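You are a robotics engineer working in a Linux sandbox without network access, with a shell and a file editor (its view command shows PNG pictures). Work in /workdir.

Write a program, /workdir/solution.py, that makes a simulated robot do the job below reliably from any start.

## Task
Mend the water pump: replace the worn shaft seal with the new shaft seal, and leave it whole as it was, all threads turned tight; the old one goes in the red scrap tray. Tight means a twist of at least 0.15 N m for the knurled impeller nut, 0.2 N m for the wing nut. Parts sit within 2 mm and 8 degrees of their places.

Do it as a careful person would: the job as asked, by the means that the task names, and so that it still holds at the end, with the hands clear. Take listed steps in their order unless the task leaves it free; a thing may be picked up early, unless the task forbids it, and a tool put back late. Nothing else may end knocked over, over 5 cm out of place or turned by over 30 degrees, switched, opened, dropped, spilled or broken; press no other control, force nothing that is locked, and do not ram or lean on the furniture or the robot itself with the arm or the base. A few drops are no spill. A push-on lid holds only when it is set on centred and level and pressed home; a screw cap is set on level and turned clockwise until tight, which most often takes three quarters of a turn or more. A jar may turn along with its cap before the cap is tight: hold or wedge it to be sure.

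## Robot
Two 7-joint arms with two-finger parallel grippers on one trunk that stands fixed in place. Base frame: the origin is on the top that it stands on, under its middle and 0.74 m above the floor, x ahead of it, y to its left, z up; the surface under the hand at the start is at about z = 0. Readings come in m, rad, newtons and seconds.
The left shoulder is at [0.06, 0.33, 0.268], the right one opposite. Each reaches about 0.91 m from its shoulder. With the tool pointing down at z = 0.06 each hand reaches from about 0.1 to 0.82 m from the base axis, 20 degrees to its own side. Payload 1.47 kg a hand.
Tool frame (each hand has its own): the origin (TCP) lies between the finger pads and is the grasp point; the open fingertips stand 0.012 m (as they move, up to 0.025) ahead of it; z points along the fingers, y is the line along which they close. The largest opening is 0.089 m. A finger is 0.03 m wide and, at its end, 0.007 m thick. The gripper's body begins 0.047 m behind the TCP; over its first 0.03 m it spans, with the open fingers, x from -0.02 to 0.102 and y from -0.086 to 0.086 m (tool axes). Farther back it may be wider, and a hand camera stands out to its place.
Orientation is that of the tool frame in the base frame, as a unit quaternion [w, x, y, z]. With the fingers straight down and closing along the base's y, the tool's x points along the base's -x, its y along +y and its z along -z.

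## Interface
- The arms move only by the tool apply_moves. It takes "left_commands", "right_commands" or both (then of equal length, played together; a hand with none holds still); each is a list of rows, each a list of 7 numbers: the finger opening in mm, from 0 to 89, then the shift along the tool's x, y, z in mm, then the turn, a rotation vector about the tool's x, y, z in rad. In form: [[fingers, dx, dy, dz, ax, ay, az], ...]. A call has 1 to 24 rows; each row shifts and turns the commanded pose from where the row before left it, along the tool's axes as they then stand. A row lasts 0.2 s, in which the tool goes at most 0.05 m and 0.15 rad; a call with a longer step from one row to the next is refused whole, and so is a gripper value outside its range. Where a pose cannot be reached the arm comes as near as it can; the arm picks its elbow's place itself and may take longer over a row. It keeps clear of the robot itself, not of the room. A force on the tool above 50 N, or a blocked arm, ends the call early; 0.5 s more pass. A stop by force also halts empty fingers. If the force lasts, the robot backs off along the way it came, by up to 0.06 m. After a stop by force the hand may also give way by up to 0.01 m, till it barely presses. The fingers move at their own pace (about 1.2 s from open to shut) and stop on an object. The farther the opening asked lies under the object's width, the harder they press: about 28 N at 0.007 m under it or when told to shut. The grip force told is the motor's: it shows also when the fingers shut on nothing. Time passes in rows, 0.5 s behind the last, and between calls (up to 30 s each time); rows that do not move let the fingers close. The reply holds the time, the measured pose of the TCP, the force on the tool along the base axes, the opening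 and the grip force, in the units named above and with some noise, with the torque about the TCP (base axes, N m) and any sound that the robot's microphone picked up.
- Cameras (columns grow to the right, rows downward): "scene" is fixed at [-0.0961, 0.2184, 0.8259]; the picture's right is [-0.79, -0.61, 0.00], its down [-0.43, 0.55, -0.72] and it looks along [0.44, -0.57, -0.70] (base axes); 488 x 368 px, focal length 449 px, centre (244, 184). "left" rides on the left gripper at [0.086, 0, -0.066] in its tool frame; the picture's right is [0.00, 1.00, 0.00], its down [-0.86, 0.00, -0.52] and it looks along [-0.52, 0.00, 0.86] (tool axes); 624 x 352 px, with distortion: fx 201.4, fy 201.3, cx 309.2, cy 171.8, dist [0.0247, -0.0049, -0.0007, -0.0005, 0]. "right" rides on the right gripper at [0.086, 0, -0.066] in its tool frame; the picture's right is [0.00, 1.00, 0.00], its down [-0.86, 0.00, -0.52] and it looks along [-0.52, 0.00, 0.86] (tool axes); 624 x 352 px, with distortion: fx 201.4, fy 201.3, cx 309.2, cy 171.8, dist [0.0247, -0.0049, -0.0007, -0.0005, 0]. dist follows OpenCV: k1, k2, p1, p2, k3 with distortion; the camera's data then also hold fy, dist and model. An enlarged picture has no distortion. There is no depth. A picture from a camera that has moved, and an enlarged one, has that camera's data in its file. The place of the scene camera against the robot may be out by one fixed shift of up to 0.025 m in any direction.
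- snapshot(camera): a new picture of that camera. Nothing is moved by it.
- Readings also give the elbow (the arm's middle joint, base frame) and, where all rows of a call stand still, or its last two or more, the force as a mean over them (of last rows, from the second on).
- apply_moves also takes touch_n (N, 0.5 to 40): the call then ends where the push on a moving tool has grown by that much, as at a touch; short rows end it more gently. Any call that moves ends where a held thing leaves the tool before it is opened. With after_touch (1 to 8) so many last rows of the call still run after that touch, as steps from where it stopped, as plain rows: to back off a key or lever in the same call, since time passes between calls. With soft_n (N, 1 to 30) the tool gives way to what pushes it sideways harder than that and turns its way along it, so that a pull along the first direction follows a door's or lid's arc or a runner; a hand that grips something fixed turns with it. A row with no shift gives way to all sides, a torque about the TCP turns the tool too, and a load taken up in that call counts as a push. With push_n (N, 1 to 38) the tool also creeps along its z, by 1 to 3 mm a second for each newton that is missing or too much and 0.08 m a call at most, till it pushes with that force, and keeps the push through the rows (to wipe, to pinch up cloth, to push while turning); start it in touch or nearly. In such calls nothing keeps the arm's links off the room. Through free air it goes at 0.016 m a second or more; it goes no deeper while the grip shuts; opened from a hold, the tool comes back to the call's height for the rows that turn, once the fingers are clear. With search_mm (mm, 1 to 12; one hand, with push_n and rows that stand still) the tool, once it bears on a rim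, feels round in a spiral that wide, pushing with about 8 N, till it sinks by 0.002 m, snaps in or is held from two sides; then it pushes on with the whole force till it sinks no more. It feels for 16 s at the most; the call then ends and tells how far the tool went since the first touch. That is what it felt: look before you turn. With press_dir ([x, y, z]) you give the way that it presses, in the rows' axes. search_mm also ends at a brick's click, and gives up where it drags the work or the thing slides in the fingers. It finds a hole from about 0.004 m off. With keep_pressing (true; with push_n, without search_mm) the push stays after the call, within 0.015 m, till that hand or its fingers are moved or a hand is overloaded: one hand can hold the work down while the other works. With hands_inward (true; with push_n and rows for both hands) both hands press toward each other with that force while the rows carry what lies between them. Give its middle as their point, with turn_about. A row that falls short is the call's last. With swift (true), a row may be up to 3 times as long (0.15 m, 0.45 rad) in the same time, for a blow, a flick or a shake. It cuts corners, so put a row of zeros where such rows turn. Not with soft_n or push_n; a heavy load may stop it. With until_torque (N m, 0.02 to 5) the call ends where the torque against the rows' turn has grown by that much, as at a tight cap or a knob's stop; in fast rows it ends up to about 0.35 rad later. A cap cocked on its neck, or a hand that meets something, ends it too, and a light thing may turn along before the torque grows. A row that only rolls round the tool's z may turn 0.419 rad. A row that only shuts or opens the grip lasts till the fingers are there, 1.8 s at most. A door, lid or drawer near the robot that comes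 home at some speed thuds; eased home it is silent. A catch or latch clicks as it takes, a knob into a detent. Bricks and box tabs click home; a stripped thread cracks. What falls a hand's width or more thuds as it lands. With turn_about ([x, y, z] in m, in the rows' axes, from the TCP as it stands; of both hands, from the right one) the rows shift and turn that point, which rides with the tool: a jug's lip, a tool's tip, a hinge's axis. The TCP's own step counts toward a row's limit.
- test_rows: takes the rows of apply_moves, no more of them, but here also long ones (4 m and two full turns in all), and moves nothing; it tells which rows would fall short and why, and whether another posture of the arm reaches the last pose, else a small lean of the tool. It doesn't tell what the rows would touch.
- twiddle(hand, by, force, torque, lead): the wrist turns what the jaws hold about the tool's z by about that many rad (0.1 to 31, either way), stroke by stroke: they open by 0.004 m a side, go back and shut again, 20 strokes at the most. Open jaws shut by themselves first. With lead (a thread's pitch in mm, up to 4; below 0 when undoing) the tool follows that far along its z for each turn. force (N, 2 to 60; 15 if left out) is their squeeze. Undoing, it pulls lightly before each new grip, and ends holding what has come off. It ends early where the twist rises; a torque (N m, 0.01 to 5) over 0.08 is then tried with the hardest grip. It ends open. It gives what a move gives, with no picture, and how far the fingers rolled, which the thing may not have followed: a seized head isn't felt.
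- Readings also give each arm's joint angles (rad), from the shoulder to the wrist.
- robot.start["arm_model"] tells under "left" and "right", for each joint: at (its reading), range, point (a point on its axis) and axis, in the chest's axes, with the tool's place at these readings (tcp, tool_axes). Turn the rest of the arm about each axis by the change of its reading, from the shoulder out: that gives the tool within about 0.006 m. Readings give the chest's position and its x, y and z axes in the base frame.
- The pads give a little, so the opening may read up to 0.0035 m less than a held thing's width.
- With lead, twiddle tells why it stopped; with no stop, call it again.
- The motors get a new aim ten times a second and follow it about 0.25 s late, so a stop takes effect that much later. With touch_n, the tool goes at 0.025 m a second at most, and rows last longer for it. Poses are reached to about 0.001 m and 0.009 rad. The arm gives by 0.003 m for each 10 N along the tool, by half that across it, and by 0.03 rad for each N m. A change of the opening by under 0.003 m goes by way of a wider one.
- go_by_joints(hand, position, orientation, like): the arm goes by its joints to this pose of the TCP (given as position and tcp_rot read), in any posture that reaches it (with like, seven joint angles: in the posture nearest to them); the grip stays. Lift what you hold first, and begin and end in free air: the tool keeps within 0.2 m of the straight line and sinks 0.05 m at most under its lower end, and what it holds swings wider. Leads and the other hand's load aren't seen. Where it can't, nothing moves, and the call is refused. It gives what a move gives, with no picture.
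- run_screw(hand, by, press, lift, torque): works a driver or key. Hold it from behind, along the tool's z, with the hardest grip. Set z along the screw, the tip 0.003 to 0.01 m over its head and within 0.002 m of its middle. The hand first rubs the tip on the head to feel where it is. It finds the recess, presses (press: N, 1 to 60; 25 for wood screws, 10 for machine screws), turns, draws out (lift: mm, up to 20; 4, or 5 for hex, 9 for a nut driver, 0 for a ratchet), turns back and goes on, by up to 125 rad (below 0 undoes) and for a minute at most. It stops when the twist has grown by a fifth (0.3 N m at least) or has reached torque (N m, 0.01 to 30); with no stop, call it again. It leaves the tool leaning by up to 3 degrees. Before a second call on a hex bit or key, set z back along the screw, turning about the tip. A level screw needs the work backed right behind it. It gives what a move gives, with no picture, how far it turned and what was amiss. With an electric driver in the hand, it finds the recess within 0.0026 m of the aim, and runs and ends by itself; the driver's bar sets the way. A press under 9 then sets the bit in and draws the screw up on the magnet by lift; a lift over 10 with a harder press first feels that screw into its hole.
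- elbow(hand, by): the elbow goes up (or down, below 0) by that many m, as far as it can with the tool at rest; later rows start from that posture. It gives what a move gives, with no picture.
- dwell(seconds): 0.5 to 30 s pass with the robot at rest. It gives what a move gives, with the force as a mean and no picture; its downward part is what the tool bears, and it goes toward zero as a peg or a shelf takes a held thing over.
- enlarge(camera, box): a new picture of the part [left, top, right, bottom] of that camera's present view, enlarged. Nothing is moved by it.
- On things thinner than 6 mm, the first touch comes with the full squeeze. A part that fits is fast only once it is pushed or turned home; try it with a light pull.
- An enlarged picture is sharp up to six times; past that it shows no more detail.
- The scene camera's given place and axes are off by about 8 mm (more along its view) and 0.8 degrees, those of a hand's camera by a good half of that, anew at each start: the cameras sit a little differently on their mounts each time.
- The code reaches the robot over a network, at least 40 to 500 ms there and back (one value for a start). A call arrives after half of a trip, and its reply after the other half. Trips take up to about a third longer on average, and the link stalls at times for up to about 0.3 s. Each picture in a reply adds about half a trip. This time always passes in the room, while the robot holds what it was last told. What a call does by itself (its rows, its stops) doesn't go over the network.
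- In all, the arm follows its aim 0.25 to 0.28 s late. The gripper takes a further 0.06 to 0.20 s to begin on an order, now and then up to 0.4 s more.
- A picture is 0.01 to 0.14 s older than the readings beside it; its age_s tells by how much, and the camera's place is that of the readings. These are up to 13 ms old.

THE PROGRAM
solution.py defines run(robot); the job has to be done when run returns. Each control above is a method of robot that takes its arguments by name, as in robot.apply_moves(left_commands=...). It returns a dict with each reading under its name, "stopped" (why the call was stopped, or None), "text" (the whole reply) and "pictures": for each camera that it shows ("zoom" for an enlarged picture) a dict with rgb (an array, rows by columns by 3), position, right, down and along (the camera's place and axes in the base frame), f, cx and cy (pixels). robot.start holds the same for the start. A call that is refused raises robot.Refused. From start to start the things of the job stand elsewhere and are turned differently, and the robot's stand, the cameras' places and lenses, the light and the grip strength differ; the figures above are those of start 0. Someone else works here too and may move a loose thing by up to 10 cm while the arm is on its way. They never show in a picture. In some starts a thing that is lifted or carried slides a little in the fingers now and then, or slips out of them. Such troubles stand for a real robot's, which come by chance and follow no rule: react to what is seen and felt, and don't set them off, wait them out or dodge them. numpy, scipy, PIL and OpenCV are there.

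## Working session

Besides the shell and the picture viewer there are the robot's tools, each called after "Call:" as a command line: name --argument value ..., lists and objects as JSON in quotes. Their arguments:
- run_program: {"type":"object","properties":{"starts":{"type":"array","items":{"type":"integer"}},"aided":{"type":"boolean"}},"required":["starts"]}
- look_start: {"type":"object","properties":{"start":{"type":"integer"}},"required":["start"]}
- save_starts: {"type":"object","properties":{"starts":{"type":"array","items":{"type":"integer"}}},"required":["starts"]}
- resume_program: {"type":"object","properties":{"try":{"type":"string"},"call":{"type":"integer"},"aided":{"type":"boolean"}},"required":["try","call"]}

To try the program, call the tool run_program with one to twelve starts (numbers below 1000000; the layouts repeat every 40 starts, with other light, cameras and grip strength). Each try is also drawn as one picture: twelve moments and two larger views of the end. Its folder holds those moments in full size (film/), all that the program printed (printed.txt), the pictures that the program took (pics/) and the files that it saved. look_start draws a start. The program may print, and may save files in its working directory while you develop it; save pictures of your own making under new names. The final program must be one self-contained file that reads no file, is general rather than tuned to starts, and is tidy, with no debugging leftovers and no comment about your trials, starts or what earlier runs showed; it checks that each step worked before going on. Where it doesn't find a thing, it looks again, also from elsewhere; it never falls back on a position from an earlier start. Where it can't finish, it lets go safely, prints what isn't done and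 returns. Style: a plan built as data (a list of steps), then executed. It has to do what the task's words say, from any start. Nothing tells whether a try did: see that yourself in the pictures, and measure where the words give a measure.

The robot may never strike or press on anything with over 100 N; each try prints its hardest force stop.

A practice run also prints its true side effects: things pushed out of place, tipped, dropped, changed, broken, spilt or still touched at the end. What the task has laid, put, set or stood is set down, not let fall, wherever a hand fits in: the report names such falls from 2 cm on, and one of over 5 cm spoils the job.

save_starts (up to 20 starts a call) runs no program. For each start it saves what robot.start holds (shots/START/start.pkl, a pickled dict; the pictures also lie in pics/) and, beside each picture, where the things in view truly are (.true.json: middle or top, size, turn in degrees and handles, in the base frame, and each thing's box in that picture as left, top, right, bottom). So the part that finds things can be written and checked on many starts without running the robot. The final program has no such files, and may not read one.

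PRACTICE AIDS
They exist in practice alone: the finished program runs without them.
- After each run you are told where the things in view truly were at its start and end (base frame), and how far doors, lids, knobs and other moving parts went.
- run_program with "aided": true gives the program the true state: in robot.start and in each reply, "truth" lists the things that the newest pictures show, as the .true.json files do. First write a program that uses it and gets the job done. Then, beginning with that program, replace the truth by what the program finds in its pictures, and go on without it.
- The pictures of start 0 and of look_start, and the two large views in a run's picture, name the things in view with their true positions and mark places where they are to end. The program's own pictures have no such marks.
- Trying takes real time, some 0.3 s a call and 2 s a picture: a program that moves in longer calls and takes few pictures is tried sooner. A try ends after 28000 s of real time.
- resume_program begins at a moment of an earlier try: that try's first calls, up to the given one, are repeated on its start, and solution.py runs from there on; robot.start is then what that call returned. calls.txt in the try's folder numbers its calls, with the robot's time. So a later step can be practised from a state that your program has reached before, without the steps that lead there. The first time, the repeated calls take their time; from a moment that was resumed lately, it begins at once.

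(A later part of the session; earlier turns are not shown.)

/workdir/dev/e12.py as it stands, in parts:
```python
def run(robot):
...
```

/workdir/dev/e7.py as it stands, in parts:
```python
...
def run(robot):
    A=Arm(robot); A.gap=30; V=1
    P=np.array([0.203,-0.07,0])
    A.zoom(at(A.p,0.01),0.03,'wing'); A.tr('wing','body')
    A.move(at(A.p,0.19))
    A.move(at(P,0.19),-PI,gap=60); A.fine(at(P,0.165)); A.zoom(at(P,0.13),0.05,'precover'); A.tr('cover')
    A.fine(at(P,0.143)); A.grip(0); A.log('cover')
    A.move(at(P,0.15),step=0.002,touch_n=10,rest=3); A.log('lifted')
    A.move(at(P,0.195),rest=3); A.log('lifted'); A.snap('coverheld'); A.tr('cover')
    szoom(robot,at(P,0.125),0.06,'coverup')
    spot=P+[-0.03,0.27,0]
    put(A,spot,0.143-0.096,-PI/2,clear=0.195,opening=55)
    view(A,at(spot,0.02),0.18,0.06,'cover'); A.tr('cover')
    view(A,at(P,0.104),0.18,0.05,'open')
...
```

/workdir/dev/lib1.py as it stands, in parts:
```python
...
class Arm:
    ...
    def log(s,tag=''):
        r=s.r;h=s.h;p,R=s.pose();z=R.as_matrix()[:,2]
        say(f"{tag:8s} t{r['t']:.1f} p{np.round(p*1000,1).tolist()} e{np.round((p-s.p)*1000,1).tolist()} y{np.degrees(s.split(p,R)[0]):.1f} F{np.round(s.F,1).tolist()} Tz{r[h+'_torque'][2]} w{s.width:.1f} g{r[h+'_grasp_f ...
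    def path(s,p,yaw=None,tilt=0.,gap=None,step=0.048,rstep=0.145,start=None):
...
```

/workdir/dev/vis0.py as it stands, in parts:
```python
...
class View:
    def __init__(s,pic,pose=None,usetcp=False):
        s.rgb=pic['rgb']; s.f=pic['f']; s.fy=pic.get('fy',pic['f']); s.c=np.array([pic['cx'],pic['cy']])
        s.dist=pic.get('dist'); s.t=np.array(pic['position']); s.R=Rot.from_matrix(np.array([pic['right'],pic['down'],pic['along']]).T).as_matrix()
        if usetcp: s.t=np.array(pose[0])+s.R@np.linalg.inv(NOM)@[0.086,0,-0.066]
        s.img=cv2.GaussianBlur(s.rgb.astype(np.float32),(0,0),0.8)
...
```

View /tmp/m.png

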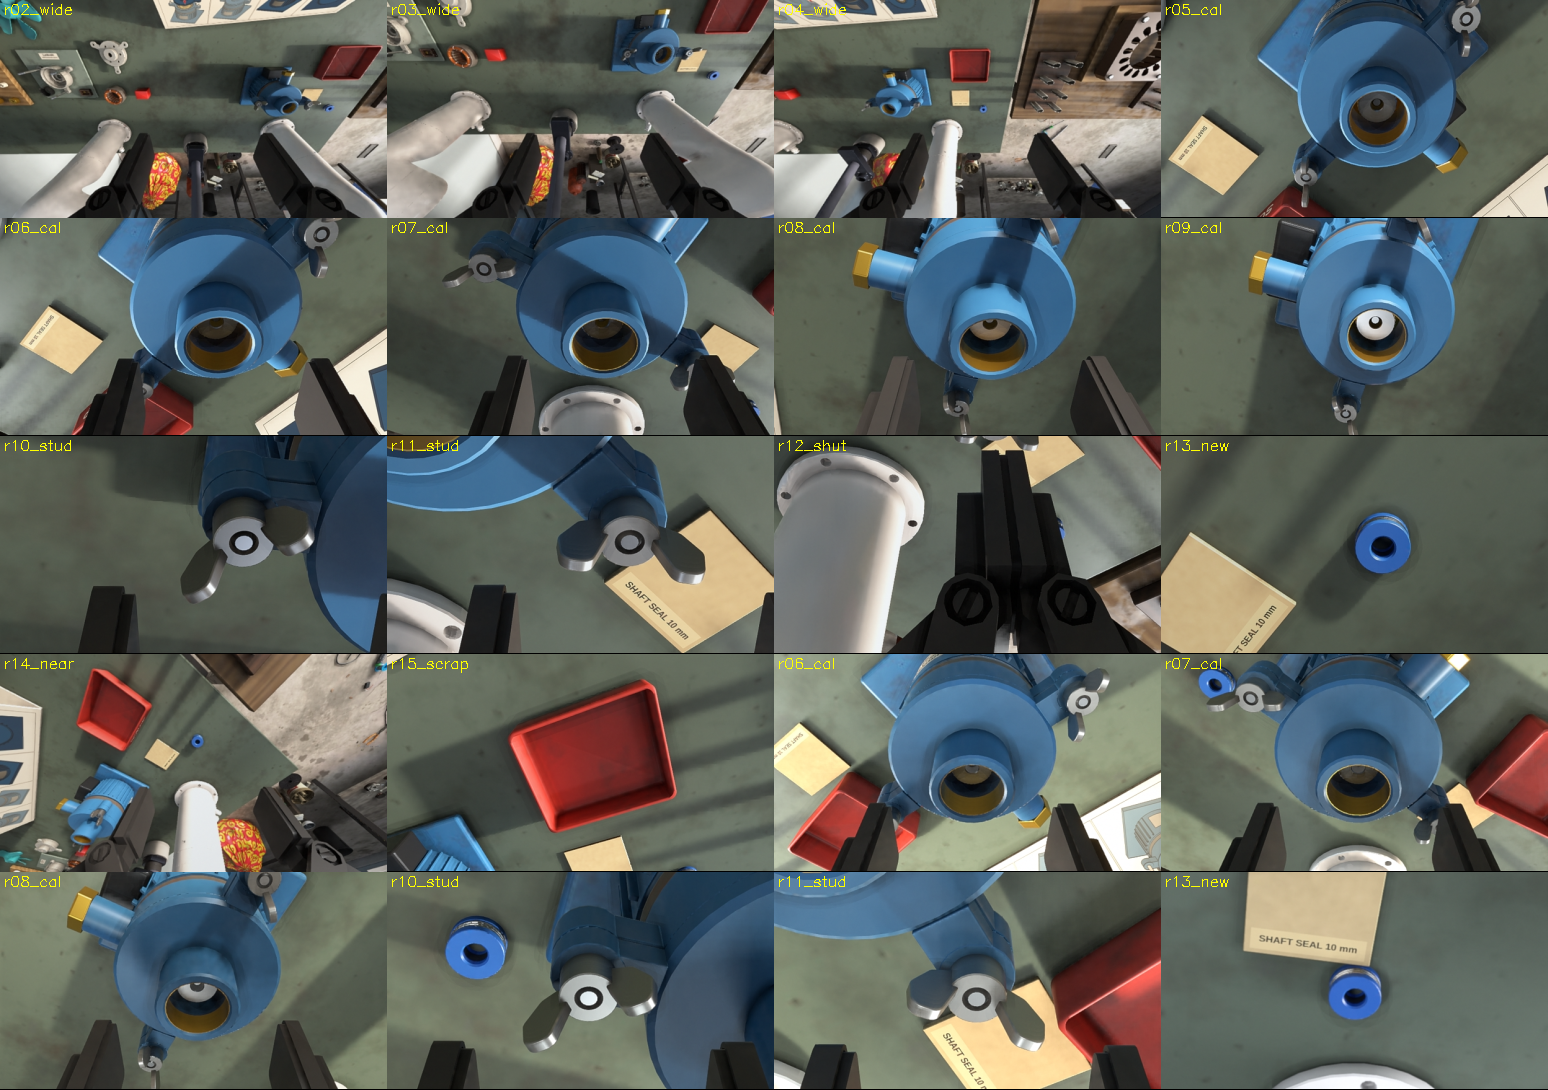

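```bash
mkdir -p /workdir/src && cd /workdir && cat > src/a_head.py <<'EOF'
"""Replace the shaft seal of a water pump, working with the right arm and its hand camera."""
from dataclasses import dataclass, field

import cv2
import numpy as np
from scipy import ndimage
from scipy.optimize import least_squares
from scipy.spatial.transform import Rotation

PI = np.pi


class Trouble(Exception):
    """Something did not go as expected."""


def at(place, z):
    """The point over a place at the height z."""
    return np.array([place[0], place[1], z])


def heading(angle):
    return np.array([np.cos(angle), np.sin(angle), 0.0])


def apart(a, b):
    """The distance of two places, seen from above."""
    return float(np.hypot(a[0] - b[0], a[1] - b[1]))


def nearest(angle, to, period=2 * PI):
    """The angle's equivalent that lies nearest to another."""
    return to + (angle - to + period / 2) % period - period / 2


def about_z(angle):
    return Rotation.from_rotvec([0.0, 0.0, angle])
EOF
cat > src/b_vision.py <<'EOF'


# ---------------------------------------------------------------- pictures

class Mount:
    """Where the hand camera sits on the tool: the given place and a correction that is measured."""

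    def __init__(self, picture, tcp, tool):
        self.place = tool.inv().apply(np.array(picture["position"]) - tcp)
        self.axes = tool.inv() * camera_axes(picture)
        self.error = np.zeros(6)


def camera_axes(picture):
    return Rotation.from_matrix(np.column_stack([picture[k] for k in ("right", "down", "along")]))


class View:
    """A picture of the hand camera, with the tool's place at that moment."""

    def __init__(self, picture, tcp, mount):
        self.rgb = np.asarray(picture["rgb"], np.float32)
        self.smooth = cv2.GaussianBlur(self.rgb, (0, 0), 0.8)
        self.focal = np.array([picture["f"], picture.get("fy", picture["f"])])
        self.centre = np.array([picture["cx"], picture["cy"]]) - 0.5
        self.dist = picture.get("dist")
        self.axes = camera_axes(picture)
        self.tcp, self.tool, self.mount = tcp, self.axes * mount.axes.inv(), mount

    def camera(self):
        error = self.mount.error
        return self.tcp + self.tool.apply(self.mount.place + error[:3]), self.axes * Rotation.from_rotvec(error[3:])

    def project(self, points):
        place, axes = self.camera()
        q = (points - place) @ axes.as_matrix()
        depth = np.maximum(q[..., 2], 1e-3)
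        x, y = q[..., 0] / depth, q[..., 1] / depth
        if self.dist is not None:
            k1, k2, p1, p2, k3 = self.dist
            r = np.minimum(x * x + y * y, 3.5)
            k = 1 + r * (k1 + r * (k2 + r * k3))
            x, y = x * k + 2 * p1 * x * y + p2 * (r + 2 * x * x), y * k + p1 * (r + 2 * y * y) + 2 * p2 * x * y
        return np.stack([x, y], -1) * self.focal + self.centre

    def scale(self, point):
        """Pixels per metre at a point."""
        place, axes = self.camera()
        return self.focal[0] / max(axes.inv().apply(point - place)[2], 0.02)

    def shows(self, pixels, border=2):
        height, width = self.rgb.shape[:2]
        u, v = pixels[..., 0], pixels[..., 1]
        return (u > border) & (v > border) & (u < width - 1 - border) & (v < height - 1 - border)

    def sample(self, pixels, image=None):
        grid = np.clip(pixels, -9, 9999).astype(np.float32).reshape(len(pixels), -1, 2)
        found = cv2.remap(self.smooth if image is None else image, grid, None, cv2.INTER_LINEAR,
                          borderMode=cv2.BORDER_REPLICATE)
        return found.reshape(*pixels.shape[:-1], -1)

    def flatten(self, grid, z):
        """The picture as seen from above on the plane z, and which of its cells the picture covers."""
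        pixels = self.project(grid.points(z))
        blur = 0.5 * grid.cell * self.scale(at(grid.middle, z))
        return self.sample(pixels, cv2.GaussianBlur(self.rgb, (0, 0), max(blur, 0.5))), self.shows(pixels)


class Grid:
    """Square cells round a place on the table; the first index runs along x."""

    def __init__(self, middle, reach, cell):
        self.middle, self.cell, self.half = at(middle, 0.0), cell, int(np.ceil(reach / cell))

    def points(self, z=0.0):
        steps = np.arange(-self.half, self.half + 1) * self.cell
        x, y = np.meshgrid(steps, steps, indexing="ij")
        return self.middle + np.stack([x, y, np.full_like(x, z)], -1)

    def place(self, index):
        return self.middle + at(np.array(index) - self.half, 0.0) * self.cell

    def index(self, points):
        steps = np.round((points[..., :2] - self.middle[:2]) / self.cell).astype(int) + self.half
        return tuple(np.moveaxis(np.clip(steps, 0, 2 * self.half), -1, 0))


def edge_field(image):
    """For each pixel a complex number: its length tells how clear an edge is, its angle twice the normal's."""
    image = np.sqrt(image + 8.0)
    gx, gy = np.gradient(image, axis=(0, 1))
    xx, yy, xy = (gx * gx).sum(-1), (gy * gy).sum(-1), (gx * gy).sum(-1)
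    return (xx - yy + 2j * xy) / (xx + yy + 0.2 ** 2)


def ring_match(view, grid, rims, foot):
    """For each cell, how well level rims (radius, height) round it match the picture's edges."""
    margin = int(np.ceil(max(radius for radius, _ in rims) / grid.cell)) + 2
    wide = Grid(grid.middle, (grid.half + margin - 0.5) * grid.cell, grid.cell)
    x, y = np.meshgrid(*[np.arange(-margin, margin + 1.0)] * 2, indexing="ij")
    total = 0.0
    for z in sorted({z for _, z in rims}):
        image, seen = view.flatten(wide, foot + z)
        edges = edge_field(image) * seen
        kernel = 0.0
        for radius in (r for r, height in rims if height == z):
            band = np.exp(-0.5 * ((np.hypot(x, y) - radius / grid.cell) / 0.6) ** 2)
            kernel = kernel + band / band.sum() * np.exp(2j * np.arctan2(y, x))
        total = total + cv2.filter2D(edges.real, -1, kernel.real) + cv2.filter2D(edges.imag, -1, kernel.imag)
    return total[margin:-margin, margin:-margin] / len(rims)


def ring(radius, z, centre=(0.0, 0.0), count=72):
    """A level circle as an outline: pairs of close points along it."""
    angles = np.arange(count)[:, None] * 2 * PI / count + [0.0, 0.01]
    return at(centre, z) + radius * np.stack([np.cos(angles), np.sin(angles), 0 * angles], -1)


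def outline_of(rims):
    return np.concatenate([ring(radius, z) for radius, z in rims])


def placed(outline, place, yaw=0.0):
    return outline @ about_z(yaw).as_matrix().T + place


def trace(view, outline):
    """The outline's pixels and normals in the picture."""
    pixels = view.project(outline)
    along = pixels[..., 1, :] - pixels[..., 0, :]
    along /= np.linalg.norm(along, axis=-1, keepdims=True) + 1e-12
    return pixels[..., 0, :], along[..., ::-1] * [1, -1]


def find_edges(view, outline, reach):
    """The edges next to an outline: which of its points have one, at what pixels, with what normals."""
    pixels, normals = trace(view, outline)
    span = max(reach * view.scale(outline[:, 0].mean(0)), 2.0)
    steps = np.arange(-span, span + 0.01, 0.5)
    lines = pixels[:, None] + normals[:, None] * steps[:, None]
    along = normals[:, None, ::-1] * [1, -1]
    profile = np.sqrt(sum(view.sample(lines + along * k) for k in (-1.5, 0, 1.5)) / 3 + 8.0)
    slope = np.linalg.norm(np.gradient(profile, axis=1), axis=2)
    best = np.clip(np.argmax(slope * np.exp(-0.5 * (steps / span) ** 2), 1), 1, len(steps) - 2)
    before, peak, after = (slope[np.arange(len(best)), best + k] for k in (-1, 0, 1))
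    good = (peak >= before) & (peak >= after) & (peak > 0.05) & view.shows(pixels, span)
    shift = steps[best] + 0.25 * (before - after) / np.minimum(before - 2 * peak + after, -1e-9)
    return good, (pixels + normals * shift[:, None])[good], normals[good]


def fit_outline(views, model, start, spread, reaches=(0.0012, 0.0007, 0.0004)):
    """Adjust the numbers of model(numbers), an outline, until it lies on the pictures' edges.

    spread tells how far each number is expected to be from its start.
    """
    start, spread = np.asarray(start, float), np.asarray(spread, float)
    numbers = start
    for reach in reaches:
        outline = model(numbers)
        found = [(view, view.scale(outline[:, 0].mean(0)), *find_edges(view, outline, reach)) for view in views]

        def misses(x):
            points = model(x)[:, 0]
            gaps = [((view.project(points[good]) - pixels) * normals).sum(1) / scale
                    for view, scale, good, pixels, normals in found]
            return np.concatenate([*gaps, (x - start) / spread * 0.0002]) * 1000

        numbers = least_squares(misses, numbers, loss="cauchy", f_scale=reach * 300, x_scale=spread, max_nfev=12).x
    model(numbers)
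    return numbers


def outline_match(view, outline, blur=0.0003):
    """How well outlines (any number of them, in the leading axes) lie along the picture's edges: 0 to 1."""
    points = outline.reshape(-1, 3)
    pixels_per_blur = max(blur * view.scale(points.mean(0)), 0.7)
    image = cv2.GaussianBlur(view.rgb, (0, 0), pixels_per_blur)
    image = cv2.resize(image, None, fx=1 / pixels_per_blur, fy=1 / pixels_per_blur, interpolation=cv2.INTER_LINEAR)
    edges = edge_field(image)
    pixels, normals = trace(view, outline)
    found = view.sample((pixels + 0.5) / pixels_per_blur - 0.5, np.stack([edges.real, edges.imag], -1).astype(np.float32))
    wanted = (normals[..., 1] + 1j * normals[..., 0]) ** 2
    return ((found[..., 0] * wanted.real + found[..., 1] * wanted.imag) * view.shows(pixels)).mean(-1)


def blueness(rgb):
    return (rgb[..., 2] - rgb[..., 0]) / (rgb[..., 2] + rgb[..., 0] + 12.0)


def redness(rgb):
    return (rgb[..., 0] - rgb[..., 1]) / (rgb[..., 0] + rgb[..., 1] + 12.0)
EOF
cat > dev/off.py <<'EOF'
import pickle,glob,sys,time
sys.path.insert(0,'/workdir')
for f in sorted(glob.glob('/workdir/src/[a-c]_*.py')): exec(compile(open(f).read(),f,'exec'))
np.set_printoptions(precision=2,suppress=True,linewidth=170)
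def quat(q): return Rotation.from_quat([*q[1:],q[0]])
def load(run,n):
    st=pickle.load(open(f'/workdir/shots/{n}/start.pkl','rb'))
    M=Mount(st['pictures']['right'],np.array(st['right_position']),quat(st['right_tcp_rot']))
    S=pickle.load(open(f'/workdir/runs/{run}/right_shots.pkl','rb'))
    V=[]
    for s in S:
        v=View(s['pic'],np.array(s['pose'][0]),M); v.tag=s['tag']; v.truth=s['truth']; V.append(v)
    return M,V
def true(v,name): return [t for t in v.truth if t['name']==name]
def draw(v,outline,scale=1,col=(0,0,255)):
    im=cv2.resize(v.rgb[...,::-1].astype(np.uint8),None,fx=scale,fy=scale,interpolation=cv2.INTER_CUBIC)
    for u in v.project(outline[:,0]):
        if abs(u).max()<5000: cv2.circle(im,tuple(np.round(((u+.5)*scale-.5)*8).astype(int)),5,col,-1,cv2.LINE_AA,3)
    return im
def sheet(ims,cols,name='/tmp/m.png',scale=1):
    h=max(i.shape[0] for i in ims);w=max(i.shape[1] for i in ims);rows=-(-len(ims)//cols)
    o=np.zeros((rows*h,cols*w,3),np.uint8)
    for k,i in enumerate(ims):
        i=np.clip(i,0,255).astype(np.uint8)
        o[k//cols*h:k//cols*h+i.shape[0],k%cols*w:k%cols*w+i.shape[1]]=i if i.ndim==3 else i[...,None]
    cv2.imwrite(name,cv2.resize(o,None,fx=scale,fy=scale,interpolation=cv2.INTER_AREA))
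SET=[0,4,6,13,15,17,22,27,31,34,36,38]
EOF
cat > dev/t1.py <<'EOF'
exec(open('/workdir/dev/off.py').read())
COVER=[(0.0148,0.136),(0.0195,0.136),(0.044,0.111)]
out={}
for n in SET:
    t0=time.time()
    M,V=load(f'019_start{n}',n); P=np.array(true(V[0],'pump cover')[0]['centre']); P[2]=0
    g=Grid((0.28,-0.15),0.35,0.002)
    s=ring_match(V[0],g,COVER,0); b=cv2.blur(blueness(V[0].flatten(g,0.111)[0]),(31,31))
    s2=s*np.clip(b/0.2,0,1)
    i=np.unravel_index(np.argmax(s2),s.shape); c=g.place(i)
    far=np.linalg.norm(g.points()-c,axis=-1)>0.03
    print(n,M.place*1000,'pump',(c-P)*1000,s[i].round(2),b[i].round(2),'next',s2[far].max().round(2),s[far].max().round(2))
    cal=[v for v in V if v.tag=='cal']
    pts=[]
    for v in cal:
        g=Grid(c,0.025,0.0006); s=ring_match(v,g,COVER,0); i=np.unravel_index(np.argmax(s),s.shape); pts.append(g.place(i))
        print('   ',(pts[-1]-P)[:2]*1000,s[i].round(2),end='')
    pix=[v.project(at(p,0.13)) for v,p in zip(cal,pts)]
    def res(x):
        M.error=x[:6]; return np.r_[np.concatenate([(v.project(at(x[6:],0.13))-u)/v.scale(at(c,.13))/0.0004 for v,u in zip(cal,pix)]),x[:3]/0.004,x[3:6]/0.007]
    x=least_squares(res,np.r_[np.zeros(6),c[:2]],x_scale=0.005).x
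    print('\n    first',x[:3]*1000,np.degrees(x[3:6]),(x[6:]-P[:2])*1000)
    def model(x):
        M.error=x[:6]; return placed(outline_of([(x[8],.136),(x[9],.136),(x[10],.111)]),at(x[6:8],0))
    x=fit_outline(cal,model,np.r_[x,0.0148,0.0198,0.0445],[.004]*3+[.007]*3+[.01]*2+[.0005]*3)
    print('    fit  ',x[:3]*1000,np.degrees(x[3:6]),(x[6:8]-P[:2])*1000,x[8:]*1000,round(time.time()-t0,1))
    out[n]=x
pickle.dump(out,open('/tmp/cal.pkl','wb'))
EOF
python3 dev/t1.py
```

```text
0 [ 85.7  -0.8 -65.8] pump [-5. -8.  0.] 0.74 0.22 next 0.14 0.35
    [7.6 2.2] 0.81    [6.4 2.8] 0.74    [ 1.  -6.8] 0.75    [-6.8  0.4] 0.73    [-8.  1.] 0.83
    first [ 4.9  -4.96 -2.24] [ 0.35 -0.23 -0.06] [-0.02 -0.05]
    fit   [ 5.2  -5.43 -2.11] [ 0.27 -0.09 -0.09] [0.03 0.17] [14.37 19.61 44.27] 1.3
4 [ 86.4  -1.4 -66. ] pump [3. 2. 0.] 0.76 0.29 next 0.18 0.36
    [-1.8 -2.8] 0.8    [-2.4 -2.2] 0.73    [-1.8  3.2] 0.73    [3.  0.8] 0.73    [3. 2.] 0.83
    first [-0.25  2.23 -2.31] [0.07 0.27 0.11] [-0.05  0.09]
    fit   [-0.36 -0.44 -1.97] [ 0.06  1.12 -1.41] [-0.06  0.05] [14.35 19.56 44.54] 1.3
6 [ 86.7  -1.4 -66.1] pump [ 9. -6.  0.] 0.76 0.23 next 0.29 0.44
    [1.2 6. ] 0.81    [0.6 5.4] 0.78    [ 5.4 -3. ] 0.77    [-3.6 -4.2] 0.7    [-4.8 -4.8] 0.76
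    first [-4.42 -1.97  0.06] [-0.24 -0.33 -0.16] [-0.36 -0.16]
    fit   [-1.13 -1.88 -0.87] [-1.07 -0.35 -0.14] [-0.37 -0.39] [15.12 20.08 44.8 ] 1.2
13 [ 87.2  -0.1 -65.8] pump [ 1. -4.  0.] 0.79 0.23 next 0.17 0.43
    [-1.4  2. ] 0.81    [-2.   2.6] 0.8    [2.8 0.8] 0.83    [ 0.4 -2.8] 0.75    [-0.2 -2.8] 0.84
    first [-1.38 -1.31 -1.77] [-0.01 -0.03  0.01] [-0.14 -0.12]
    fit   [ 0.9  -0.91 -2.22] [-0.48 -0.2  -0.04] [-0.02 -0.05] [14.82 20.18 44.81] 1.3
15 [ 84.    0.2 -64.2] pump [-7. -2.  0.] 0.76 0.28 next 0.2 0.36
    [ 6.8 -4.4] 0.57    [ 1.4 -4.4] 0.49    [-4.6 -0.2] 0.5    [-2.2  1. ] 0.48    [-3.4  5.8] 0.59
    first [ 6.49  3.01 -9.8 ] [ 1.21 -0.54 -0.35] [-0.72 -0.68]
    fit   [ 8.62  1.82 -9.54] [ 0.69 -0.3  -0.24] [-0.33 -0.37] [14.48 19.59 44.67] 1.2
17 [ 86.9  -0.3 -66. ] pump [-5. -4.  0.] 0.71 0.24 next 0.17 0.39
    [ 5.2 -0.4] 0.77    [ 4.  -1.6] 0.78    [-2.  -4.6] 0.8    [-3.8  3.8] 0.73    [-4.4  3.2] 0.77
    first [ 3.52 -0.87  0.58] [ 0.19 -0.41 -0.23] [-0.07  0.07]
    fit   [ 3.   -0.85 -0.59] [ 0.45 -0.37 -0.22] [0.17 0.23] [14.67 19.95 44.44] 1.0
22 [ 86.2   0.9 -66.3] pump [-1. -8.  0.] 0.8 0.24 next 0.16 0.37
    [2.6 5.2] 0.79    [2.6 5.2] 0.79    [ 4.4 -3.8] 0.84    [-5.2 -3.2] 0.74    [-5.2 -3.8] 0.81
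    first [ 0.42 -5.45  0.35] [ 0.02 -0.16  0.01] [-0.22 -0.03]
    fit   [-0.71 -5.3   0.82] [ 0.19 -0.19 -0.14] [ 0.02 -0.23] [14.89 19.8  44.03] 1.2
27 [ 85.77   0.47 -66.17] pump [-1. -4.  0.] 0.78 0.32 next 0.22 0.35
    [2.6 4.4] 0.71    [3.2 3.2] 0.59    [ 2.6 -4. ] 0.58    [-5.8 -4. ] 0.54    [-4.  -3.4] 0.77
    first [ 0.12 -4.6   2.26] [ 0.02 -0.11  0.  ] [-0.37 -0.62]
    fit   [-2.35 -4.72  5.78] [ 0.26 -0.1   0.02] [-0.06 -0.48] [14.64 19.51 43.4 ] 1.2
31 [ 87.4  -0.5 -65.6] pump [  3. -12.   0.] 0.77 0.3 next 0.22 0.41
    [6.6 9. ] 0.84    [6.  8.4] 0.82    [ 7.2 -8.4] 0.84    [-9.6 -4.8] 0.75    [-10.2  -5.4] 0.8
    first [-1.76 -9.48 -0.15] [-0.08 -0.43 -0.08] [-0.08 -0.18]
    fit   [-3.17 -9.34  0.86] [ 0.1  -0.46  0.01] [-0.23 -0.3 ] [14.83 19.58 43.41] 1.2
34 [ 84.8   0.4 -66. ] pump [-1. -2.  0.] 0.79 0.34 next 0.25 0.34
    [1.4 0.4] 0.78    [2.  0.4] 0.79    [ 0.2 -3.2] 0.84    [-2.2  0.4] 0.73    [-2.2 -0.8] 0.82
    first [ 0.45 -0.99  2.25] [-0.03 -0.1  -0.04] [-0.08 -0.45]
    fit   [ 1.46 -1.21  1.63] [-0.26 -0.1   0.12] [ 0.  -0.1] [14.59 19.84 44.53] 1.2
36 [ 86.3  -1.1 -66. ] pump [ 3. -6.  0.] 0.77 0.26 next 0.17 0.36
    [-1.8  4.8] 0.78    [-2.4  4.8] 0.75    [5.4 0.6] 0.76    [ 0.  -5.4] 0.75    [-0.6 -5.4] 0.85
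    first [-2.12 -3.9  -1.57] [-0.07 -0.12 -0.01] [ 0.04 -0.18]
    fit   [ 0.58 -3.96 -2.25] [-0.62 -0.17  0.24] [0.05 0.03] [14.67 20.01 44.76] 1.3
38 [ 85.5  -0.9 -65.7] pump [-7. -2.  0.] 0.78 0.3 next 0.18 0.37
    [ 6.2 -2.6] 0.84    [ 5. -2.] 0.83    [-2.8 -5. ] 0.81    [-4.  4.] 0.77    [-4.   5.2] 0.84
    first [ 5.66 -0.72 -1.55] [0.37 0.24 0.16] [ 0.11 -0.04]
    fit   [ 5.78 -0.97 -1.88] [0.39 0.27 0.15] [0.05 0.06] [14.32 19.69 44.3 ] 1.0
```

```bash
cd /workdir && cat > dev/t2.py <<'EOF'
exec(open('/workdir/dev/off.py').read())
cal0=pickle.load(open('/tmp/cal.pkl','rb'))
ims=[];out={};G=[];prof=[]
for n in SET:
    M,V=load(f'019_start{n}',n); P=np.array(true(V[0],'pump cover')[0]['centre']); P[2]=0
    cal=[v for v in V if v.tag in('cal','stud')]
    def model(x):
        M.error=x[:6]
        o=[outline_of([(x[9],.136),(x[10],.136),(x[11],x[12])])]
        for s in(1,-1): o+=[ring(x[13],.119,(0,.062*s)),ring(x[14],.119,(0,.062*s),48),ring(x[15],.119,(0,.062*s),48)]
        return placed(np.concatenate(o),at(x[6:8],0),x[8])
    x=fit_outline(cal,model,np.r_[cal0[n][:8],0,.0148,.0198,.0445,.111,.0066,.0033,.0022],[.004]*3+[.007]*3+[.01]*2+[.1]+[.0005]*3+[.002]+[.0003]*3,reaches=(.0015,.001,.0007,.0004,.0004))
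    print(n,x[:3]*1000,np.degrees(x[3:6]),(x[6:8]-P[:2])*1000,np.degrees(x[8]).round(2),x[9:]*1000)
    out[n]=x;G.append(x[9:])
    for v,s in zip(cal[-2:],(1,-1)):
        c=placed(np.array([0,.062*s,0]),at(x[6:8],0),x[8])
        u=np.arange(-.02,.02,.0001); z=np.arange(.135,.107,-.0001)
        d=heading(np.radians(131)); nrm=heading(np.radians(41)); side=np.sign((v.camera()[0]-c)@nrm)
        pts=c+side*nrm*.0015+u[None,:,None]*d+z[:,None,None]*np.array([0,0,1])
        if n in(0,4,17,31,34,36): ims.append(v.sample(v.project(pts))[...,::-1])
print(np.median(G,0)*1000)
pickle.dump(out,open('/tmp/cal2.pkl','wb'))
for im in ims:
    for k in range(0,400,50): im[:,k]=im[:,k]*0.6+np.array([0,0,100])
    for k in range(0,280,50): im[k]=im[k]*0.6+np.array([0,0,100])
sheet(ims,4)
EOF
python3 dev/t2.py
```

```text
0 [ 5.97 -6.01 -2.98] [ 0.28  0.07 -0.37] [0.08 0.15] 0.09 [ 14.49  19.83  44.66 109.19   6.91   2.67   2.63]
4 [ 1.03  0.48 -2.97] [-0.09  0.77 -1.08] [0.01 0.07] 0.43 [ 14.53  19.8   44.81 109.12   6.83   3.19   2.17]
6 [-3.59 -1.82  0.79] [-0.58 -0.33 -0.17] [-0.08 -0.05] 0.02 [ 14.6   19.17  43.28 110.54   6.86   3.27   2.16]
13 [-1.28 -0.56 -0.58] [ 0.02 -0.32  0.08] [-0.1   0.01] 0.08 [ 14.61  19.95  44.95 108.18   6.82   3.27   2.01]
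15 [ 10.41   0.61 -10.08] [ 0.42 -0.01 -0.36] [-0.04 -0.27] 0.05 [ 14.62  19.84  44.8  108.77   6.91   3.13   2.27]
17 [ 2.1  -0.75  0.48] [ 0.71 -0.4  -0.19] [0.26 0.34] 0.11 [ 14.4   20.12  44.98 108.05   6.85   3.25   2.01]
22 [-1.67 -5.    2.03] [ 0.41 -0.28  0.14] [0.03 0.07] 0.2 [ 14.56  19.81  44.93 108.3    6.88   3.29   2.01]
27 [-2.69 -5.25  7.43] [ 0.19  0.06 -0.25] [ 0.05 -0.23] 0.19 [ 14.56  19.88  44.92 108.33   6.9    3.25   2.04]
31 [-3.2  -9.37  1.74] [ 0.04 -0.44  0.09] [-0.   0.1] 0.01 [ 14.67  19.69  44.93 108.32   6.87   3.28   2.02]
34 [ 1.09 -1.88  1.43] [-0.01  0.11 -0.35] [-0.04 -0.05] -0.0 [ 14.47  19.9   44.83 108.67   6.92   3.17   2.26]
36 [-0.93 -4.38 -1.99] [-0.17  0.   -0.22] [ 0.08 -0.  ] 0.37 [ 14.48  19.9   44.86 109.03   7.03   2.76   2.7 ]
38 [ 6.26 -0.89 -2.99] [0.6  0.24 0.09] [0.11 0.01] 0.47 [ 14.38  19.95  44.82 108.83   6.89   3.18   2.15]
[ 14.55  19.86  44.85 108.72   6.89   3.22   2.16]
```

View /tmp/m.png

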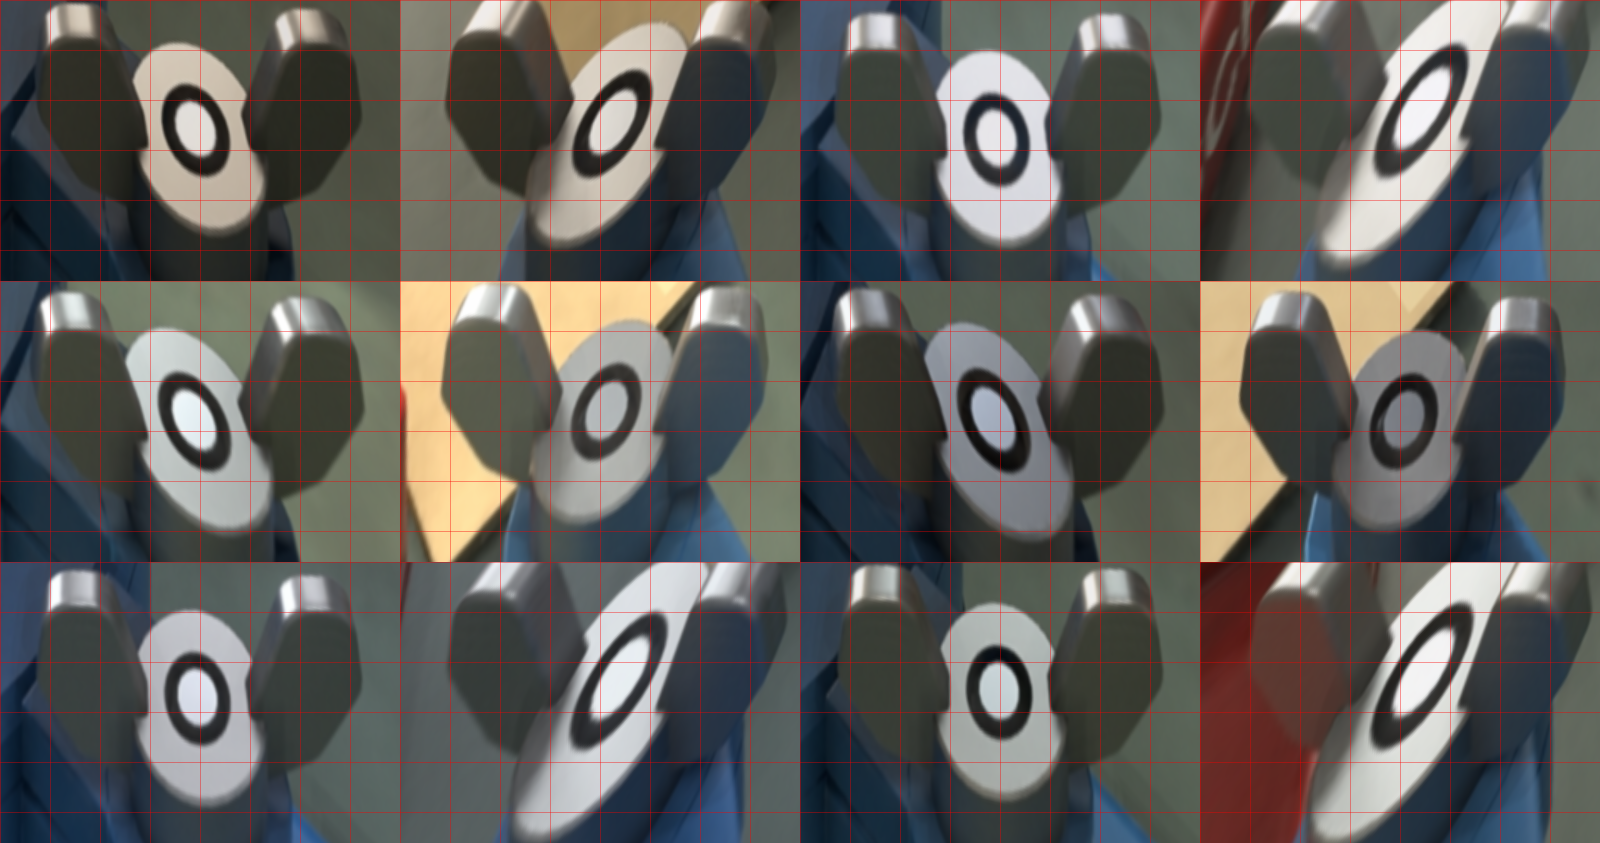

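```bash
cd /workdir && cat > dev/t3.py <<'EOF'
exec(open('/workdir/dev/off.py').read())
cal=pickle.load(open('/tmp/cal2.pkl','rb'))
ims=[]
def mat_cells(v,g,P):
    im,seen=v.flatten(g,0.0)
    lg=np.log(im+6); ch=np.stack([lg[...,1]-(lg[...,0]+lg[...,2])/2,lg[...,2]-lg[...,0],lg.mean(-1)],-1)
    near=seen&(np.linalg.norm(g.points()-P,axis=-1)<0.3)&(g.points()[...,0]>0.08)
    ref=np.median(ch[near],0); d=ch-ref
    return im,seen,d,ref
for n in SET:
    M,V=load(f'019_start{n}',n); M.error=cal[n][:6]; P=at(cal[n][6:8],0)
    g=Grid(P+[0.05,0.05,0],0.42,0.004)
    free=0
    for v in V[:4]:
        im,seen,d,ref=mat_cells(v,g,P)
        m=seen&(abs(d[...,0])<0.06)&(abs(d[...,1])<0.22)&(abs(d[...,2])<0.75)
        m=ndimage.binary_opening(m,iterations=2)
        free=free|m
        if v is V[0]: first=im[...,::-1]*seen[...,None]; print(n,ref); dd=128+d[...,0]*800
    ims+=[first*1.5,free*255.]
sheet([i[::-1,::-1] for i in ims],6,scale=1.25)
EOF
python3 dev/t3.py
```

```text
0 [ 0.1  -0.13  4.23]
4 [ 0.09 -0.01  4.39]
6 [ 0.1  -0.08  4.44]
13 [ 0.1  -0.05  4.33]
15 [0.08 0.03 4.69]
17 [ 0.1  -0.09  4.62]
22 [ 0.1  -0.11  4.34]
27 [0.1  0.05 4.57]
31 [ 0.09 -0.05  4.5 ]
34 [0.07 0.09 4.44]
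36 [ 0.1  -0.05  4.31]
38 [ 0.1  -0.    4.31]
```

View /tmp/m.png

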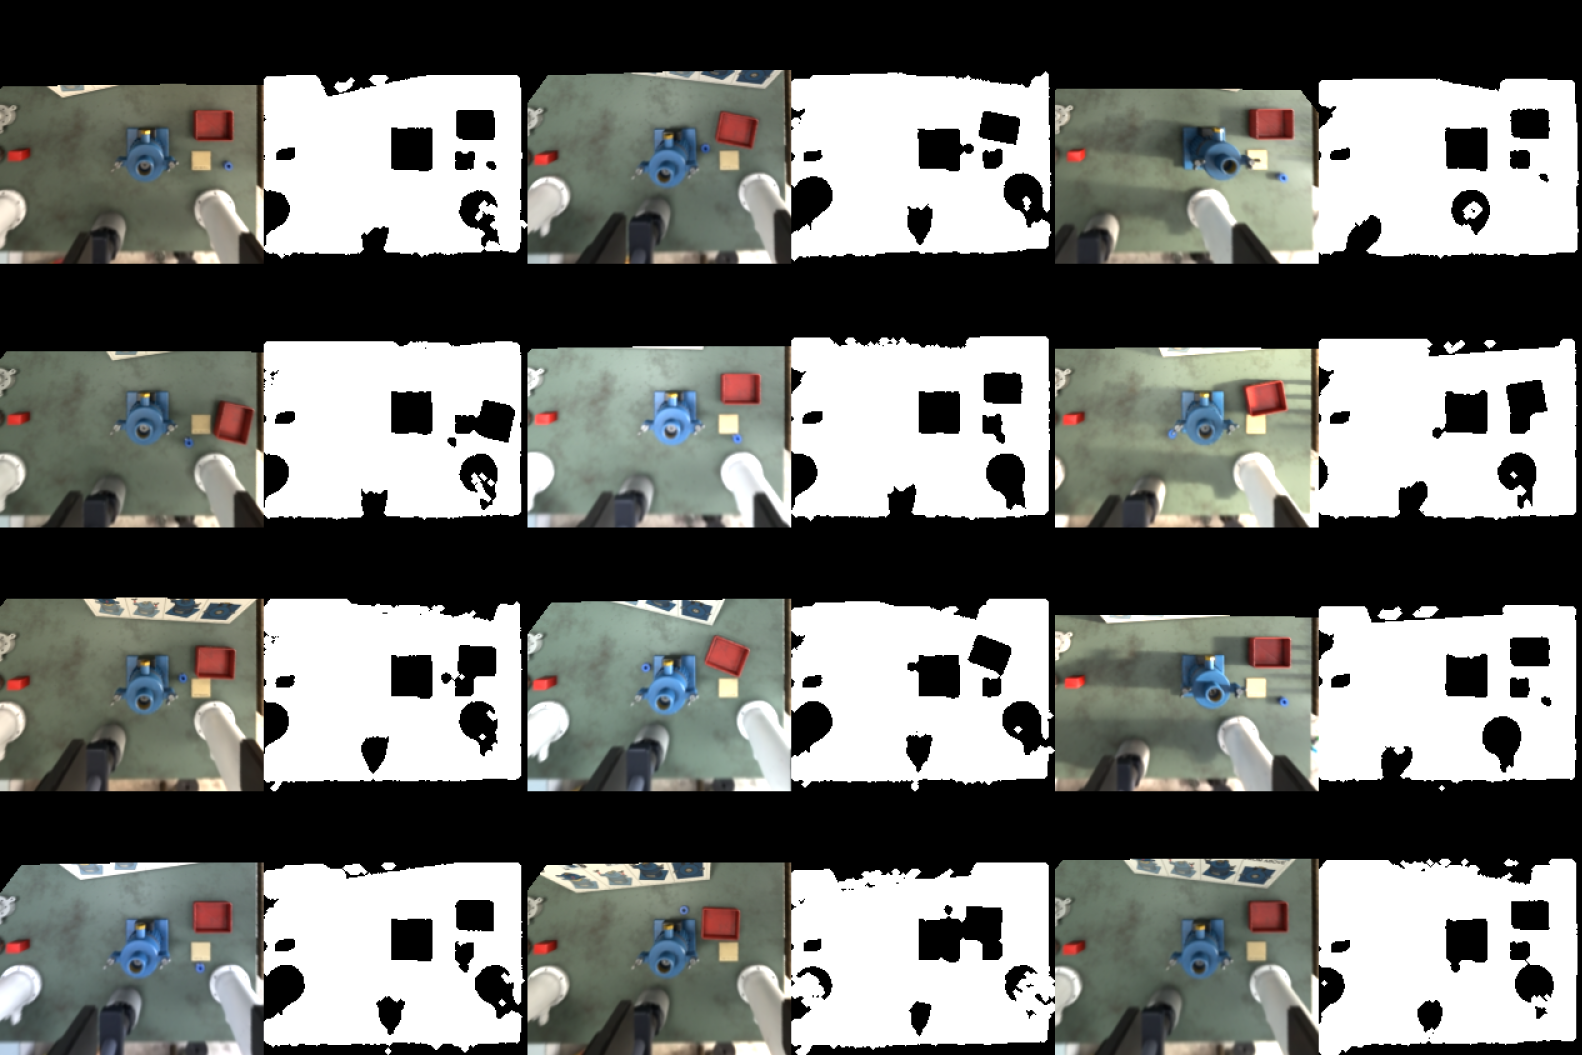

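```bash
cd /workdir
cat > dev/t4.py <<'EOF'
exec(open('/workdir/dev/off.py').read())
M,V=load('013_start3',3); D={v.tag:v for v in V}
for run in('014_start3','017_start3'):
    _,W=load(run,3)
    for v in W: v.mount=M; D[run[1:3]+v.tag]=v
P=np.array([.203,-.069,0])
obs=[('precover',[(.01455,.136),(.01986,.136)],P),('open',[(.0105,.116),(.0033,.116)],P),('open2',[(.0105,.116),(.0033,.116)],P),('cover',[(.01455,.04),(.01986,.04)],(.174,.202)),('knurl',[(.0105,.012),(.0033,.012)],(.283,.129)),('17done',[(.0069,.119),(.0033,.119)],(.203,-.131))]
for it in range(3):
    pix=[]
    for tag,r,c in obs:
        g=Grid(c,.015,.0004); s=ring_match(D[tag],g,r,0); i=np.unravel_index(np.argmax(s),s.shape); pix.append(D[tag].project(at(g.place(i),r[0][1]))); print(tag,(g.place(i)[:2]-c[:2])*1000,s[i].round(2),end=' ')
    def res(x):
        M.error=x; return np.r_[np.concatenate([(D[t].project(at(c,r[0][1]))-u)/D[t].scale(at(c,r[0][1]))/.0005 for (t,r,c),u in zip(obs,pix)]),x[:3]/.004,x[3:]/.007]
    M.error=least_squares(res,np.zeros(6),x_scale=.005).x; print(M.error*1000)
def prof(tag,c,z,rmax,seed):
    v=D[tag]
    g=Grid(c,.004,.0003); s=ring_match(v,g,seed,0); c=g.place(np.unravel_index(np.argmax(s),s.shape))
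    x=fit_outline([v],lambda x:placed(outline_of(seed),at(x,0)),c[:2],[.002]*2,(.0006,.0004)); 
    rr=np.arange(.0015,rmax,.0001); best=[]
    zs=z if hasattr(z,'__len__') else [z]
    S=np.array([outline_match(v,np.stack([ring(r,zz,x) for r in rr]),.00015) for zz in zs])
    pk=(S==ndimage.maximum_filter(S,(5,7)))&(S>.42)
    print(tag,s.max().round(2),[(round(rr[j]*1000,1),round(zs[i]*1000,1),round(float(S[i,j]),2)) for i,j in zip(*np.nonzero(pk))].__repr__().replace('np.float64',''))
Z=lambda a,b:np.arange(a,b+.01,.5)/1000
prof('seal2',P,Z(74,116),.05,[(.0125,.088)])
prof('14seal3',P,Z(74,116),.05,[(.0125,.088)])
prof('14new2',(.263,-.172),Z(0,14),.015,[(.0125,.012)])
prof('14imp',(.292,.217),Z(0,18),.036,[(.011,.016),(.0053,.016)])
prof('imp2',P,Z(86,116),.05,[(.011,.104)])
prof('17knurl',(.283,.129),Z(8,14),.014,[(.0105,.012),(.0033,.012)])
prof('17cover',(.174,.201),Z(6,42),.048,[(.01455,.04),(.01986,.04)])
prof('17cover',(.174+.062,.201),Z(6,18),.012,[(.0036,.014)])
prof('17cover',(.174-.062,.201),Z(6,18),.012,[(.0036,.014)])
prof('17wing',(.153,.1),Z(6,12),.009,[(.0069,.009),(.0033,.009)])
prof('open',P+[0,-.062,0],Z(94,121),.012,[(.0087,.102)])
prof('17in',P+[0,-.062,0],Z(94,121),.012,[(.0087,.110)])
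sheet([D[t].rgb[...,::-1] for t in('open','17in','17cover','14imp')],2)
EOF
python3 dev/t4.py
```

```text
precover [ 4.8 -1.2] 0.53 open [ 0.4 -2.4] 0.77 open2 [-0.4 -4.8] 0.78 cover [-0.4 -3.6] 0.79 knurl [2.4 2.8] 0.83 17done [ 0.8 -4. ] 0.67 [  1.9   -1.71 -10.33   6.35   4.2    1.58]
precover [0.8 0. ] 0.86 open [0.4 0. ] 0.88 open2 [ 0.8 -0.4] 0.81 cover [0.4 0. ] 0.91 knurl [0.4 0.4] 0.95 17done [ 0.  -0.4] 0.79 [  2.13  -1.25 -10.59   3.84   1.45  -2.12]
precover [0.4 0. ] 0.85 open [0. 0.] 0.88 open2 [0.4 0. ] 0.8 cover [-0.4  0. ] 0.91 knurl [0. 0.] 0.95 17done [-0.4  0. ] 0.79 [  2.24  -1.17 -10.47   2.97   1.15   0.08]
seal2 0.59 [((12.7), (77.0), 0.52), ((13.0), (80.5), 0.46), ((28.7), (84.5), 0.44), ((12.6), (88.0), 0.57), ((6.2), (88.5), 0.6), ((35.0), (101.0), 0.75), ((36.5), (102.5), 0.56), ((3.2), (103.0), 0.44), ((5.1), (103.0), 0.71), ((2.4), (103.5), 0.42), ((3.6), (103.5), 0.45), ((3.3), (111.0), 0.63), ((1.9), (112.5), 0.65)]
14seal3 0.72 [((12.9), (78.0), 0.51), ((12.8), (80.0), 0.5), ((12.9), (82.5), 0.46), ((12.0), (83.5), 0.46), ((12.5), (88.0), 0.74), ((6.2), (88.5), 0.69), ((4.7), (89.5), 0.45), ((35.0), (101.0), 0.72), ((4.9), (102.5), 0.53), ((35.8), (103.0), 0.44), ((4.2), (105.0), 0.48), ((3.1), (111.5), 0.47), ((2.2), (113.0), 0.63)]
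14new2 0.95 [((11.3), (0.5), 0.49), ((12.8), (1.0), 0.6), ((11.8), (2.5), 0.51), ((9.5), (3.0), 0.42), ((12.8), (3.5), 0.56), ((10.8), (4.0), 0.43), ((12.3), (4.0), 0.54), ((11.1), (5.5), 0.42), ((2.1), (6.0), 0.59), ((3.2), (7.5), 0.54), ((14.6), (9.0), 0.69), ((4.9), (10.0), 0.88), ((5.3), (11.5), 0.93), ((12.6), (12.0), 0.94), ((6.1), (12.5), 0.78), ((14.7), (13.0), 0.46), ((13.9), (14.0), 0.44)]
14imp 0.83 [((33.4), (4.0), 0.73), ((23.9), (6.0), 0.81), ((11.5), (7.5), 0.55), ((8.7), (11.5), 0.43), ((2.5), (12.0), 0.53), ((10.9), (15.5), 0.76), ((5.3), (16.0), 0.99)]
imp2 0.78 [((33.4), (92.0), 0.49), ((23.9), (94.0), 0.75), ((11.1), (94.5), 0.52), ((33.2), (94.5), 0.69), ((34.3), (98.0), 0.54), ((35.2), (100.5), 0.92), ((4.4), (102.5), 0.66), ((36.5), (102.5), 0.78), ((44.9), (102.5), 0.66), ((35.9), (103.5), 0.78), ((3.6), (104.0), 0.6), ((10.9), (104.0), 0.8), ((3.1), (104.5), 0.55), ((5.3), (104.5), 0.72), ((1.8), (106.5), 0.48), ((2.0), (112.5), 0.86)]
17knurl 0.92 [((1.5), (8.5), 0.46), ((3.5), (11.5), 0.96), ((10.7), (12.5), 0.98), ((2.2), (14.0), 0.64)]
17cover 0.72 [((45.5), (6.0), 0.47), ((16.2), (6.5), 0.46), ((44.9), (6.5), 0.48), ((45.2), (13.5), 0.84), ((20.2), (16.0), 0.44), ((43.2), (16.0), 0.84), ((21.0), (18.0), 0.51), ((20.1), (19.5), 0.5), ((14.0), (28.5), 0.59), ((13.1), (30.0), 0.54), ((11.4), (32.5), 0.53), ((18.0), (36.0), 0.58), ((17.0), (37.0), 0.59), ((14.6), (40.0), 0.97), ((20.1), (40.5), 0.54), ((15.7), (41.5), 0.91), ((19.2), (41.5), 0.63), ((13.3), (42.0), 0.46)]
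17cover 0.96 [((1.6), (10.5), 0.55), ((3.7), (14.0), 0.99), ((9.1), (14.0), 0.75), ((9.7), (14.0), 0.78), ((2.6), (15.5), 0.59)]
17cover 0.95 [((1.5), (10.5), 0.52), ((3.7), (14.0), 0.98), ((9.6), (14.0), 0.81), ((2.8), (15.5), 0.61)]
17wing 0.64 [((1.7), (6.0), 0.57), ((3.4), (9.0), 0.84), ((7.1), (9.0), 0.63), ((5.1), (12.0), 0.45)]
open 0.56 [((9.6), (102.5), 0.65), ((9.2), (103.5), 0.64), ((3.4), (106.0), 0.53), ((3.0), (118.0), 0.52), ((2.0), (119.0), 0.96)]
17in 0.41 [((9.4), (111.0), 0.66), ((3.0), (117.5), 0.43), ((2.0), (119.0), 0.69)]
```

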